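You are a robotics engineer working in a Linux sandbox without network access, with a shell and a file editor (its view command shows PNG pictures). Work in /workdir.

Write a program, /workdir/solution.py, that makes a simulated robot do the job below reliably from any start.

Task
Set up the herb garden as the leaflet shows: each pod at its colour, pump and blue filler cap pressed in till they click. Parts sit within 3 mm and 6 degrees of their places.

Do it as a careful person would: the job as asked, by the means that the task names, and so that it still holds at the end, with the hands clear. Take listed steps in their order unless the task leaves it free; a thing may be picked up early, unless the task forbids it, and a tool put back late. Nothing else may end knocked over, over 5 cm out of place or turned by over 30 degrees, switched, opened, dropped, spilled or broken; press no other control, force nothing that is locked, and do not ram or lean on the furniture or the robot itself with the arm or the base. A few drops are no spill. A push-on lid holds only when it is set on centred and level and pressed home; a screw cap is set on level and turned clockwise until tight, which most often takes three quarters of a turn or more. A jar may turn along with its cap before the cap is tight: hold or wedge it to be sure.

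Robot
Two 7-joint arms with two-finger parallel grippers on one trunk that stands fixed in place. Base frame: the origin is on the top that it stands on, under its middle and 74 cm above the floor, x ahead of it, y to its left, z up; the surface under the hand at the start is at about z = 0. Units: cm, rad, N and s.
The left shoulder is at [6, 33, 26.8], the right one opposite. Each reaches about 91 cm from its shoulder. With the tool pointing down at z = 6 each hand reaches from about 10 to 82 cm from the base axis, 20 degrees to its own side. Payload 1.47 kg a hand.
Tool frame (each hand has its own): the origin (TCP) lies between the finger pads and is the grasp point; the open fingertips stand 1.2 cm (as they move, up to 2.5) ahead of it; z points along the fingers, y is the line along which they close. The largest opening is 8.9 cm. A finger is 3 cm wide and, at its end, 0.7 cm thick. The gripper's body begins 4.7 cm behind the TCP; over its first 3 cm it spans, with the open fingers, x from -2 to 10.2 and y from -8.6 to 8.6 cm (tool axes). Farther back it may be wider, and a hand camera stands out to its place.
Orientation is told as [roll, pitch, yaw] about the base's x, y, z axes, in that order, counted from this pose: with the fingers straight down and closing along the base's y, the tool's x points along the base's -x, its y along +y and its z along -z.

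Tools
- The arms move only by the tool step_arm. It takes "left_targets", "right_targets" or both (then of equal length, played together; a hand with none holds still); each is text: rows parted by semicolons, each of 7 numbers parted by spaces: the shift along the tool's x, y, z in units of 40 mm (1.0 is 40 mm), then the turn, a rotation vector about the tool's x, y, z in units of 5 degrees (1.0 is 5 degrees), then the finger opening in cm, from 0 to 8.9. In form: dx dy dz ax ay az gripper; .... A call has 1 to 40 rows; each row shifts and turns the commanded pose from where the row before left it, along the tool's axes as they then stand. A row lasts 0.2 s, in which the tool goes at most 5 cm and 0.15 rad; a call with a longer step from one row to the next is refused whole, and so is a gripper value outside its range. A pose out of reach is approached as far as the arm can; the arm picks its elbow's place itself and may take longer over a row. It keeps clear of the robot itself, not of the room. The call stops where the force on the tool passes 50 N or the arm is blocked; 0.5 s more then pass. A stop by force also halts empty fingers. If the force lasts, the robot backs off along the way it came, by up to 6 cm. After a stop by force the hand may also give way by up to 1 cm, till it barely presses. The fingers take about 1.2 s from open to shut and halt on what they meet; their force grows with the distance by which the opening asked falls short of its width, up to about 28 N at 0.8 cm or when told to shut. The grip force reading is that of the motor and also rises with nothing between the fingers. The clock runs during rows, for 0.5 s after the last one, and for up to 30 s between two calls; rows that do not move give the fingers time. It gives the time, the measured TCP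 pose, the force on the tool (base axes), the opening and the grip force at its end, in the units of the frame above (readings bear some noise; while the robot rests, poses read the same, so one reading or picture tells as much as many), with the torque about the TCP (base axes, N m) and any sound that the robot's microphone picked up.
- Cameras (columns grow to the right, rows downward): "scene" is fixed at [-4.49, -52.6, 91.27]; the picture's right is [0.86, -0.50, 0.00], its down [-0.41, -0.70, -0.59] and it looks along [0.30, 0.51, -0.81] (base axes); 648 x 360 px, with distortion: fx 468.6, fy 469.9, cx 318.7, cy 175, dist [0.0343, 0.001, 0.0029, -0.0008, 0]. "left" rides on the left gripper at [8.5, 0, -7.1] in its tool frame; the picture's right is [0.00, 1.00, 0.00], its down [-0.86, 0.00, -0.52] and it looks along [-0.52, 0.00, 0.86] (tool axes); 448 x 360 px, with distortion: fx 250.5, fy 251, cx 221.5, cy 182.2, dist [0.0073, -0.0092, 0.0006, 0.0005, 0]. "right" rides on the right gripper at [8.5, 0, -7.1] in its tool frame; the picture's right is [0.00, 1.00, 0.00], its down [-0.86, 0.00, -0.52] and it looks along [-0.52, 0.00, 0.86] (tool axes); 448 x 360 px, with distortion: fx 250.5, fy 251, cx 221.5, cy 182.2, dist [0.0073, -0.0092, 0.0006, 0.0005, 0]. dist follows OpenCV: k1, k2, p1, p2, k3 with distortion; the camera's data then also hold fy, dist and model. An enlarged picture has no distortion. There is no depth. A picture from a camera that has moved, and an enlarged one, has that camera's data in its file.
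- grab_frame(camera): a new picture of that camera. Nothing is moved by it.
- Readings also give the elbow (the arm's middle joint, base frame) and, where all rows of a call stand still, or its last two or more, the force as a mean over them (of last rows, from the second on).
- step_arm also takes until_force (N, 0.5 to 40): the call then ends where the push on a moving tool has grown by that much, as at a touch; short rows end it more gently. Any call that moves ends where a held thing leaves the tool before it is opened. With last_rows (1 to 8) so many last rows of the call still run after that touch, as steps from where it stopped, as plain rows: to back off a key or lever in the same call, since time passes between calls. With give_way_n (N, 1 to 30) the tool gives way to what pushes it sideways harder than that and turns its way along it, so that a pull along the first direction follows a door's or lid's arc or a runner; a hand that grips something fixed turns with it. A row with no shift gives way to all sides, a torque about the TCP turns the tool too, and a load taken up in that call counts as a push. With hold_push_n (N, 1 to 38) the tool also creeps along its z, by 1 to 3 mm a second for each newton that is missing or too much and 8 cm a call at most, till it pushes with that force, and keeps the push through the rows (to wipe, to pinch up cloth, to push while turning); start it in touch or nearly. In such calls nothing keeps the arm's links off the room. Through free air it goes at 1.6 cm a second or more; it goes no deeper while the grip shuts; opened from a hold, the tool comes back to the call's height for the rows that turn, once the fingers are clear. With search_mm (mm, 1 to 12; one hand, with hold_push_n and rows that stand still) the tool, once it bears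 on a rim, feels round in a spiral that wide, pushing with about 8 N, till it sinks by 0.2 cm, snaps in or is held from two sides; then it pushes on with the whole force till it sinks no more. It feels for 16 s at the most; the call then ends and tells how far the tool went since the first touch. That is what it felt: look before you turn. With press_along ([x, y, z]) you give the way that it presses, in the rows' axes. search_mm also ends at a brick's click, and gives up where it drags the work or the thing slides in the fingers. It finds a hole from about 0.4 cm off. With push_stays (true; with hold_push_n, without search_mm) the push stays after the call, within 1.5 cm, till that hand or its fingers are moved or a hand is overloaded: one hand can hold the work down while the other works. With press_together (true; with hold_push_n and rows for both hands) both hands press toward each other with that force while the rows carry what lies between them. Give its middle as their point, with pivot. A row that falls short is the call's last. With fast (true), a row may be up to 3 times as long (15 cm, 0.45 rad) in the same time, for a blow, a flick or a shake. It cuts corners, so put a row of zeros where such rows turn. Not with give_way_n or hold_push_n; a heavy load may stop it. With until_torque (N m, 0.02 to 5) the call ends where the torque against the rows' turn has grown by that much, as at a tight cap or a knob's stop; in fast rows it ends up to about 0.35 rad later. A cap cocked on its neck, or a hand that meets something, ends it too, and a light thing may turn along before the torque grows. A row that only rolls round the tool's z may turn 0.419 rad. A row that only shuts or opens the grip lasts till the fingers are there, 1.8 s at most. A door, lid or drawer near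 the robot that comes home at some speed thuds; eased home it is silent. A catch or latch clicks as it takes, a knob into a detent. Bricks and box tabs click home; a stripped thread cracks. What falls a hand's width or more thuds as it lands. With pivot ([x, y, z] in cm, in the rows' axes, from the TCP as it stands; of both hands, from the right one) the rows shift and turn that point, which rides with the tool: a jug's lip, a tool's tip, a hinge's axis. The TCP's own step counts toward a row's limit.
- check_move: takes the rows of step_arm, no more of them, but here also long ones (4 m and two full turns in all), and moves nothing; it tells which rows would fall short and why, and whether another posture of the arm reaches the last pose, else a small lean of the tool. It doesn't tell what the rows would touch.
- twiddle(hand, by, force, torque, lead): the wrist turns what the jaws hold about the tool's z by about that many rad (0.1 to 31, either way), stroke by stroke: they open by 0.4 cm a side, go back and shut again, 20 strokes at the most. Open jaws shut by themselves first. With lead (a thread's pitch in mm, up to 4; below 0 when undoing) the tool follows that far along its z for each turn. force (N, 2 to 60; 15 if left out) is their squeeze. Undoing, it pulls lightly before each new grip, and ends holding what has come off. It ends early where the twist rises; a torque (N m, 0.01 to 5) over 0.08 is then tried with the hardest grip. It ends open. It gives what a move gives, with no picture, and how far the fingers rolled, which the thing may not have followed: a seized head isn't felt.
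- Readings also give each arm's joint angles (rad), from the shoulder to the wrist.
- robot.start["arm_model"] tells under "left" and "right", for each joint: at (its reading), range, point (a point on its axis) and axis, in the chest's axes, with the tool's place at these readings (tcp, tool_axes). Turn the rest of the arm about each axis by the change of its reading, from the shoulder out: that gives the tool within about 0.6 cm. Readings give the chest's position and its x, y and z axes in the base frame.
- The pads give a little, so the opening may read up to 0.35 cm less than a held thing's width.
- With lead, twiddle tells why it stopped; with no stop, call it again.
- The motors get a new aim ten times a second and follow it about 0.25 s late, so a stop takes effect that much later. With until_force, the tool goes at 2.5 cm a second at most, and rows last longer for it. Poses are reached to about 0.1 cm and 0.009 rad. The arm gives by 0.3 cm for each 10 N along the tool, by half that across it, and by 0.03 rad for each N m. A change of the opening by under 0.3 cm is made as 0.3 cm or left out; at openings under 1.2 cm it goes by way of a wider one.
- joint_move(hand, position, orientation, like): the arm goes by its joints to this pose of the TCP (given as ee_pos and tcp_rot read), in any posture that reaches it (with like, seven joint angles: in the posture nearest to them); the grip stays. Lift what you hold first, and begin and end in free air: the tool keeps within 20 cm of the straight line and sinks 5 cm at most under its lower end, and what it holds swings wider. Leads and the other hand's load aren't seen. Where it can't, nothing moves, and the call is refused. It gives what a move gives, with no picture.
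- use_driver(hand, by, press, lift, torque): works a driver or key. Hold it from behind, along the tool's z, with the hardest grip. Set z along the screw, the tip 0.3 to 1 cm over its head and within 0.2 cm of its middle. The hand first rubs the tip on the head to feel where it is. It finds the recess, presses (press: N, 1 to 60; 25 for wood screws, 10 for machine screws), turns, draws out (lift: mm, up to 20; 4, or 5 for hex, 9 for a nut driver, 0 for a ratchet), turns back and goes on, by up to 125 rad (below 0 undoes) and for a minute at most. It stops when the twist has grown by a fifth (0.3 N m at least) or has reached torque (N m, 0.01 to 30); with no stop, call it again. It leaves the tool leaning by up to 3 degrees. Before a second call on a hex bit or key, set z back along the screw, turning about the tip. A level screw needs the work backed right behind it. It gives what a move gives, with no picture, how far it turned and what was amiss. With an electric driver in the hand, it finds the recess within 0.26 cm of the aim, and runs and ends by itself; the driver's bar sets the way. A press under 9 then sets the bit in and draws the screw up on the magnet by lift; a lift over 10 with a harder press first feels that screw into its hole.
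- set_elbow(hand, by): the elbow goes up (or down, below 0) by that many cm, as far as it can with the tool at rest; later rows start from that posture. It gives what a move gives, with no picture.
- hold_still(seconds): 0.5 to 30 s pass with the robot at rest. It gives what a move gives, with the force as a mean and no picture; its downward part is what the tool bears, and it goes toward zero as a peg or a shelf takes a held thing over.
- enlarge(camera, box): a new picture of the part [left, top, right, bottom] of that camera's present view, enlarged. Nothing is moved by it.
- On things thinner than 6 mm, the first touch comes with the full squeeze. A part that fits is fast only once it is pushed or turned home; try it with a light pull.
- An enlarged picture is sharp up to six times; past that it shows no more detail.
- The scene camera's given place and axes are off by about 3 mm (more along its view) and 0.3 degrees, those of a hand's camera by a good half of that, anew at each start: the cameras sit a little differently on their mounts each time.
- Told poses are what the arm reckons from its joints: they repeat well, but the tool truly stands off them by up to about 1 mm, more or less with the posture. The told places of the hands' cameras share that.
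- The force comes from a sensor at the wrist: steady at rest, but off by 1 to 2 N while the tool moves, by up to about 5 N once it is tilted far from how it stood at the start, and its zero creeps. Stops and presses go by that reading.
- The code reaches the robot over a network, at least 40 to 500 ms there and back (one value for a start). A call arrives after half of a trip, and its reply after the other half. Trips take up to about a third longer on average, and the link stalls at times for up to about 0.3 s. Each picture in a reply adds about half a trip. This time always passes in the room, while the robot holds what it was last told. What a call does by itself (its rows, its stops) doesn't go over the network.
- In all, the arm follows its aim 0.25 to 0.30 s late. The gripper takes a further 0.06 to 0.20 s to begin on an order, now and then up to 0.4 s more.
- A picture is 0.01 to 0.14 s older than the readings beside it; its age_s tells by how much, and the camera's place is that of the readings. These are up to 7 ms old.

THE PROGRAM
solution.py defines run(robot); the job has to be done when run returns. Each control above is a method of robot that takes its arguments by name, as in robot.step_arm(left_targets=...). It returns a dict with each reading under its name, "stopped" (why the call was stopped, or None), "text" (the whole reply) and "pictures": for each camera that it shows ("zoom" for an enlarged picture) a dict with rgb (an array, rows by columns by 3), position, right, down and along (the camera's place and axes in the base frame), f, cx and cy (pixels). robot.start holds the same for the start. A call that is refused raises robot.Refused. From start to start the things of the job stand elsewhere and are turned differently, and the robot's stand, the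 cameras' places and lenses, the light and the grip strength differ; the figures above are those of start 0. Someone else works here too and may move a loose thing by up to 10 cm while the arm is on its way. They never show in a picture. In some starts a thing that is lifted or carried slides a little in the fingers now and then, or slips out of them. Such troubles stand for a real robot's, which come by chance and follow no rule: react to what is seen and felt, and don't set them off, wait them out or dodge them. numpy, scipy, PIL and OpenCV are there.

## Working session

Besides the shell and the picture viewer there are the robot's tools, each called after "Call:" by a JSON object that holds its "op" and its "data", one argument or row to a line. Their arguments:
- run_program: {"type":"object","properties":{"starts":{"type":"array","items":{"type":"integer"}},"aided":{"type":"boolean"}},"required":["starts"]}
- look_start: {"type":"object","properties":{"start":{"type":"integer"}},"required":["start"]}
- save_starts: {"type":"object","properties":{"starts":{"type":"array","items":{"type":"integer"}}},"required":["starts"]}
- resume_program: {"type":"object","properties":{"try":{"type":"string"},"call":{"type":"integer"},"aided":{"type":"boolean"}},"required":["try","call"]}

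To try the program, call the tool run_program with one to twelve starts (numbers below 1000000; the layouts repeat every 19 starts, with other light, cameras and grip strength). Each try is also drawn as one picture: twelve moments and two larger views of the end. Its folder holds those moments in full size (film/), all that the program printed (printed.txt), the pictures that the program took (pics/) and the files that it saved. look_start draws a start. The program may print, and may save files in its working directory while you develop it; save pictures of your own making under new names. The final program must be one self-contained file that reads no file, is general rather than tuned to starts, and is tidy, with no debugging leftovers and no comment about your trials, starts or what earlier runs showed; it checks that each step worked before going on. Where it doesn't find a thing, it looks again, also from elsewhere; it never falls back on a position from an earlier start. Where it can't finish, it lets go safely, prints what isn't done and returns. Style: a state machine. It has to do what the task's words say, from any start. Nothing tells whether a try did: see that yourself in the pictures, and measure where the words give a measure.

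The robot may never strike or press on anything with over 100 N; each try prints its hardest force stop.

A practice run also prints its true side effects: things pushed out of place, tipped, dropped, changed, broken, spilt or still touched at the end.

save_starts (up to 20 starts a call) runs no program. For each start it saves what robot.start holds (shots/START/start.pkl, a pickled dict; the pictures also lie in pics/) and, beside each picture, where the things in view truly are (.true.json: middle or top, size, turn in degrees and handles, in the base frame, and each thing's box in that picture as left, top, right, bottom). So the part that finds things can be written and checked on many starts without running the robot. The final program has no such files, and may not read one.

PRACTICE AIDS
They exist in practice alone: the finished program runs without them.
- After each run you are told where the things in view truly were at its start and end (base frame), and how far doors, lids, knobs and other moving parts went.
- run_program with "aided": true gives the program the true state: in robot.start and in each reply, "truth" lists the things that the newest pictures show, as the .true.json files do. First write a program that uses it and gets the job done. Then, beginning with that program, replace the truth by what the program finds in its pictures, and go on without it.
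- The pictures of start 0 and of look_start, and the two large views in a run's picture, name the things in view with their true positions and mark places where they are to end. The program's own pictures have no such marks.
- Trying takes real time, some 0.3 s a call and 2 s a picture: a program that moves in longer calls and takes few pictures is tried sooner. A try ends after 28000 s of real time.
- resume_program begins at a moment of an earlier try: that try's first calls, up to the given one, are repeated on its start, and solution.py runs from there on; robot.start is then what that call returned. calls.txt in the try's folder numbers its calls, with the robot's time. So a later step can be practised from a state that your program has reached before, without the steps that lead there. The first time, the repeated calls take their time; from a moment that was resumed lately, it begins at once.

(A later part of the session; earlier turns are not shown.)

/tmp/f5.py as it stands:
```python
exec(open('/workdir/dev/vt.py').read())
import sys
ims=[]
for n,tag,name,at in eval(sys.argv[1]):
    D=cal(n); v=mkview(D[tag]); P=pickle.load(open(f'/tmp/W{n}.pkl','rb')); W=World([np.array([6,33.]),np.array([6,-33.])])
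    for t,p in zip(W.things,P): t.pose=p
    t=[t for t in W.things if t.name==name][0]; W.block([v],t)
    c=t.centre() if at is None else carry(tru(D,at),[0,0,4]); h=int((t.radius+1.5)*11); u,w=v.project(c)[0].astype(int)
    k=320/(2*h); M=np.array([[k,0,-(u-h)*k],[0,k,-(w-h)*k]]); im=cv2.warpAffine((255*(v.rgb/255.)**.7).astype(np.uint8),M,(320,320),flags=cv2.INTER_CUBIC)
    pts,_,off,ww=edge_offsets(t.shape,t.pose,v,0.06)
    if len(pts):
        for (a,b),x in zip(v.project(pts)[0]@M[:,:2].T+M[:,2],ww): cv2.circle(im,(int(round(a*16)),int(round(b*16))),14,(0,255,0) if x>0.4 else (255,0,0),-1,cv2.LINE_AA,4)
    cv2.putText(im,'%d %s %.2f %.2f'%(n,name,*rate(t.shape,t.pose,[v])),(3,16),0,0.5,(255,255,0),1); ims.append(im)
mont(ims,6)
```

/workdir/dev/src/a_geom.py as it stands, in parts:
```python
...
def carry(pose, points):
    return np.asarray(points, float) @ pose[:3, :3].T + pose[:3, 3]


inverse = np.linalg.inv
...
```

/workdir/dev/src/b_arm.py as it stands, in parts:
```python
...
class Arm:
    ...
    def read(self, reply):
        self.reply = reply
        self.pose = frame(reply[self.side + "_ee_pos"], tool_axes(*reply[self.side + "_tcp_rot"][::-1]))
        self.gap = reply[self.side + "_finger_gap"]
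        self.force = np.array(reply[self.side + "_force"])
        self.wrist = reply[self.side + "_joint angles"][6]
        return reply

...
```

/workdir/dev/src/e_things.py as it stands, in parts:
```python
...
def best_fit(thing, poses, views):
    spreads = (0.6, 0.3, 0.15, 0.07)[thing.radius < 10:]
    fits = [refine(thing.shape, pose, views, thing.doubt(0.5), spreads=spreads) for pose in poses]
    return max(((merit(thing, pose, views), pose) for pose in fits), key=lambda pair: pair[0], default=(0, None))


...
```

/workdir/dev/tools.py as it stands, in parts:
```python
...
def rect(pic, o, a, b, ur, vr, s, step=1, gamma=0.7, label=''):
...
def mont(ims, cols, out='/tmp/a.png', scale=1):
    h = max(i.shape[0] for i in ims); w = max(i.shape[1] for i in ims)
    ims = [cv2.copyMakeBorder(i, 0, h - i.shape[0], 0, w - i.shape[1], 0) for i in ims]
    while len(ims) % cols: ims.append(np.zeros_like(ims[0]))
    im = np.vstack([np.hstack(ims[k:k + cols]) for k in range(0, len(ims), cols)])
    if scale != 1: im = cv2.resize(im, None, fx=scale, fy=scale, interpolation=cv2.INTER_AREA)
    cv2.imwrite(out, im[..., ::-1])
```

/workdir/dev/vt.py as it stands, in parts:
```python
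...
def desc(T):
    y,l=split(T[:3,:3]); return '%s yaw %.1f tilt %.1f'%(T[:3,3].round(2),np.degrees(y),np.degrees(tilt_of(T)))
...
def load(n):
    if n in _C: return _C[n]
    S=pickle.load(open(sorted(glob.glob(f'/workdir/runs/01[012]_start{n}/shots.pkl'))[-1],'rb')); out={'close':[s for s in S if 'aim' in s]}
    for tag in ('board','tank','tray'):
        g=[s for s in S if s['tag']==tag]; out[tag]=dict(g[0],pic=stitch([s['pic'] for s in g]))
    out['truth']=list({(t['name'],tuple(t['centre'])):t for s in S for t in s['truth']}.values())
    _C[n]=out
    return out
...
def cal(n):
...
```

View /tmp/a.png

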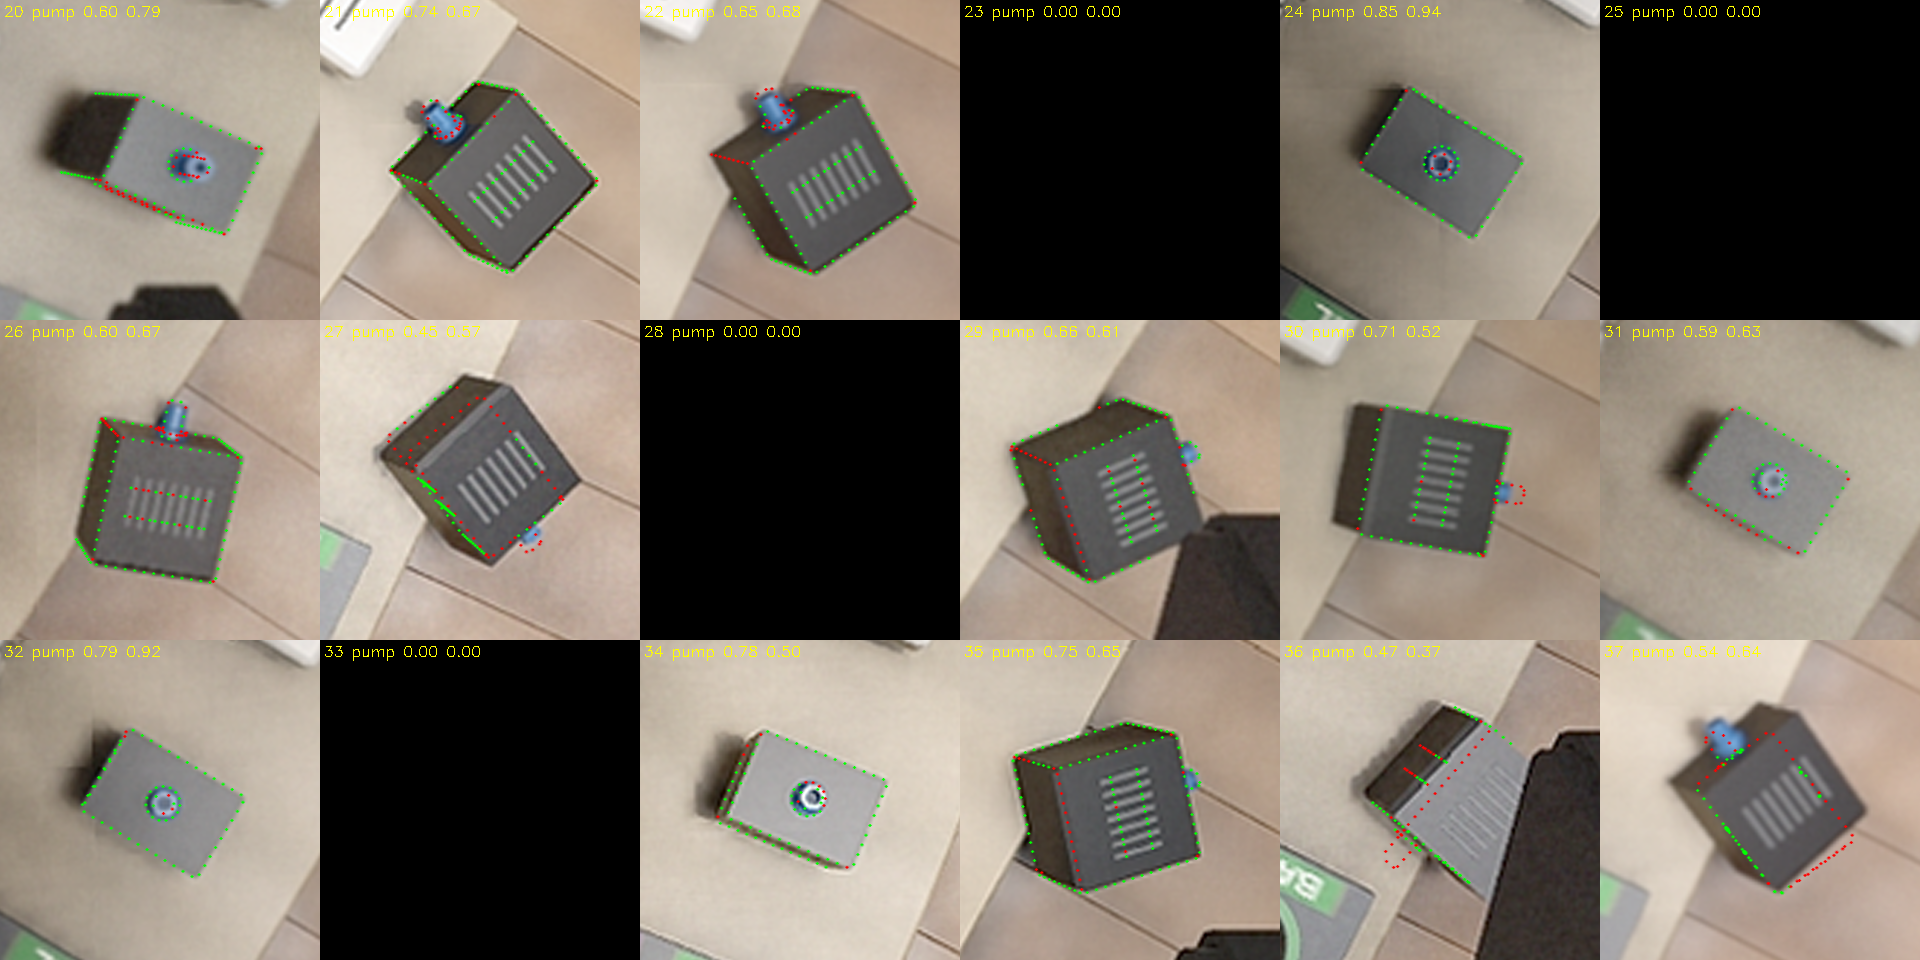

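```bash
cd /workdir/dev; sed -i 's/spreads = (0.6, 0.3, 0.15, 0.07)\[thing.radius < 10:\]/spreads = (0.6, 0.3, 0.15, 0.07) if thing.radius > 10 else (0.3, 0.15, 0.07)/' src/e_things.py
export OMP_NUM_THREADS=1 OPENBLAS_NUM_THREADS=1; python /tmp/f2.py "range(19,29)" > /tmp/l1 & python /tmp/f2.py "range(29,38)" >/tmp/l2; wait; cat /tmp/l1 /tmp/l2;  sed -i 's/320/240/g' /tmp/f5.py; python /tmp/f5.py "[(n,'tray','pump',None) for n in range(20,38)]"
```

```text
19 21s hood 0.54/0.46!44.5 | post 0.50/0.39
20 21s green 0.41/0.40 | cone 0.26
21 22s red p 0.47/0.36
22 20s 
23 20s 
24 21s 
25 21s pump 0.32/0.31 t69![ 32.72 -46.94   2.7 ]
26 20s hood 0.40/0.36!51.3 | lamp  0.24 | pump 0.39/0.29 t85 | post 0.17/0.15 t6!9.1 | dome 0.28 t19
27 21s lamp  0.29
28 22s 
29 21s hood 0.63!45.0
30 21s 
31 21s dome 0.28 t20 | dome 0.26
32 21s pump 0.50/0.38
33 20s 
34 21s 
35 20s 
36 21s pump 0.17![ 31.92 -33.24   2.58]
37 21s 
```

View /tmp/a.png

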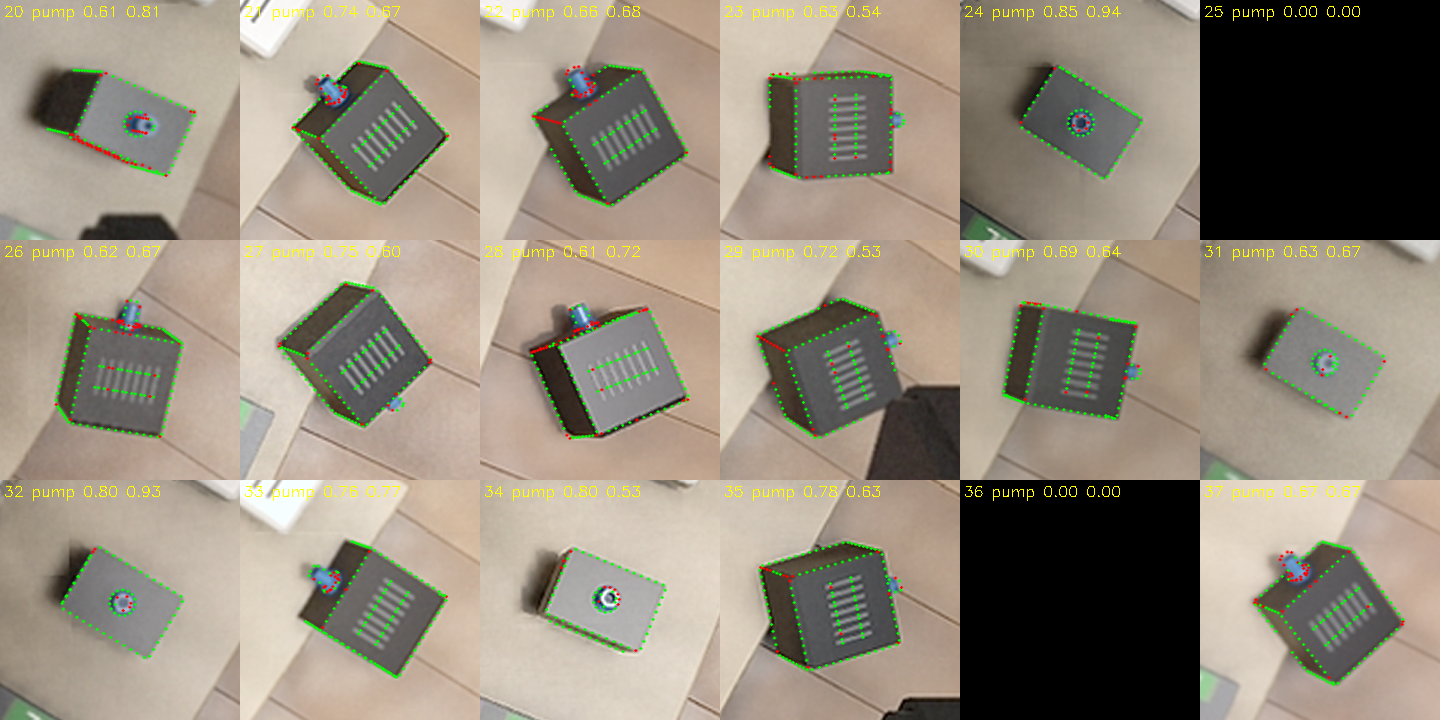

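```bash
cd /workdir/dev; cat > /tmp/r1.py <<'E'
exec(open('/workdir/dev/vt.py').read())
ims=[]
def R(n,tag,T,z,ur,vr,s,label):
    D=cal(n); p=dict(D[tag]['pic']); p['cx']-=.5; p['cy']-=.5
    return rect(p,carry(T,[0,0,z]),T[:3,0],-T[:3,1],ur,vr,s,label=label)
for n,tag in((35,'tray'),(22,'tray')):
    P=pickle.load(open(f'/tmp/W{n}.pkl','rb')); print(n,[desc(inverse(P[4])@P[k]) for k in(3,12)],desc(P[3]),desc(P[12]))
    ims.append(R(n,tag,P[4],2.0 if n==35 else 1.6,(-14,14),(-14,14),23,'lamp board'))
P=pickle.load(open(f'/tmp/W22.pkl','rb'))
ims.append(R(22,'tray',P[3],1.5,(-11,11),(-3,11),29,'hood'))
mont(ims,3)
for n in range(20,38):
    P=pickle.load(open(f'/tmp/W{n}.pkl','rb')); print(n,(inverse(P[4])@P[3])[:3,3],(inverse(P[4])@P[12])[:3,3],[(inverse(P[9])@P[k])[:3,3] for k in(5,8)])
E
python /tmp/r1.py
```

```text
35 ['[ 0.07 -2.86  1.33] yaw -0.1 tilt 2.1', '[ 8.25 -2.41  0.67] yaw 1.9 tilt 0.8'] [29.55 35.91  1.36] yaw -90.4 tilt 2.0 [29.95 27.73  0.72] yaw -88.4 tilt 0.8
22 ['[-0.   -2.82  1.57] yaw 0.0 tilt 0.4', '[ 7.49 -2.62  0.89] yaw 1.7 tilt 2.7'] [31.69 34.24  1.53] yaw -85.9 tilt 0.5 [32.42 26.77  0.86] yaw -84.2 tilt 2.7
20 [-0.26 -3.1   0.41] [ 7.55 -2.59  1.01] [array([-10.61,   7.41,   0.93]), array([6.41, 7.41, 0.85])]
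21 [ 0.02 -2.73  1.65] [ 7.64 -2.66  0.88] [array([-10.79,   7.56,   0.91]), array([6.37, 7.5 , 0.94])]
22 [-0.   -2.82  1.57] [ 7.49 -2.62  0.89] [array([-9.95,  7.6 ,  0.51]), array([6.4 , 7.18, 0.45])]
23 [ 0.03 -2.77  1.43] [ 7.96 -2.6   0.69] [array([-10.21,   7.4 ,   1.03]), array([6.15, 7.47, 0.99])]
24 [-0.   -2.78  1.58] [ 7.4  -2.59  0.84] [array([-10.46,   7.49,   0.85]), array([6.63, 7.73, 0.06])]
25 [ 0.11 -2.82  1.46] [ 7.51 -2.69  0.71] [array([-10.64,   7.34,   1.15]), array([6.19, 7.69, 0.39])]
26 [-41.83 -18.05   0.1 ] [0.44 2.78 0.06] [array([-10.48,   7.47,   0.79]), array([6.48, 7.6 , 0.42])]
27 [ 0.08 -2.84  1.25] [ 7.7  -2.62  0.65] [array([-10.48,   7.62,   0.6 ]), array([6.37, 7.59, 0.53])]
28 [-0.01 -2.79  1.52] [ 8.2  -2.52  0.74] [array([-9.91,  7.31,  0.84]), array([6.46, 7.38, 0.74])]
29 [34.28 26.37  0.89] [ 7.63 -2.62  0.84] [array([-9.97,  7.31,  0.72]), array([6.27, 7.5 , 0.78])]
30 [ 0.06 -2.74  1.64] [ 7.92 -2.65  0.84] [array([-10.38,   7.42,   0.93]), array([6.86, 7.75, 0.04])]
31 [-0.   -2.8   1.31] [ 8.08 -2.45  0.66] [array([-10.02,   7.26,   1.12]), array([6.53, 7.85, 0.46])]
32 [-0.01 -2.77  1.48] [ 7.56 -2.65  0.74] [array([-10.64,   7.46,   0.9 ]), array([6.55, 7.74, 0.27])]
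33 [ 0.05 -2.76  1.68] [ 8.37 -2.31  0.72] [array([-10.51,   7.54,   0.82]), array([6.25, 7.6 , 0.85])]
34 [ 0.01 -2.78  1.4 ] [ 7.53 -2.57  0.76] [array([-10.49,   7.47,   0.96]), array([6.33, 7.34, 1.06])]
35 [ 0.07 -2.86  1.33] [ 8.25 -2.41  0.67] [array([-10.34,   7.39,   0.96]), array([6.16, 7.21, 0.82])]
36 [-0.03 -2.83  1.43] [ 7.69 -2.57  0.72] [array([-10.12,   7.42,   0.57]), array([6.24, 7.42, 0.76])]
37 [-0.01 -2.83  1.34] [ 7.52 -2.63  0.7 ] [array([-9.83,  7.48,  0.99]), array([6.52, 7.68, 0.22])]
```

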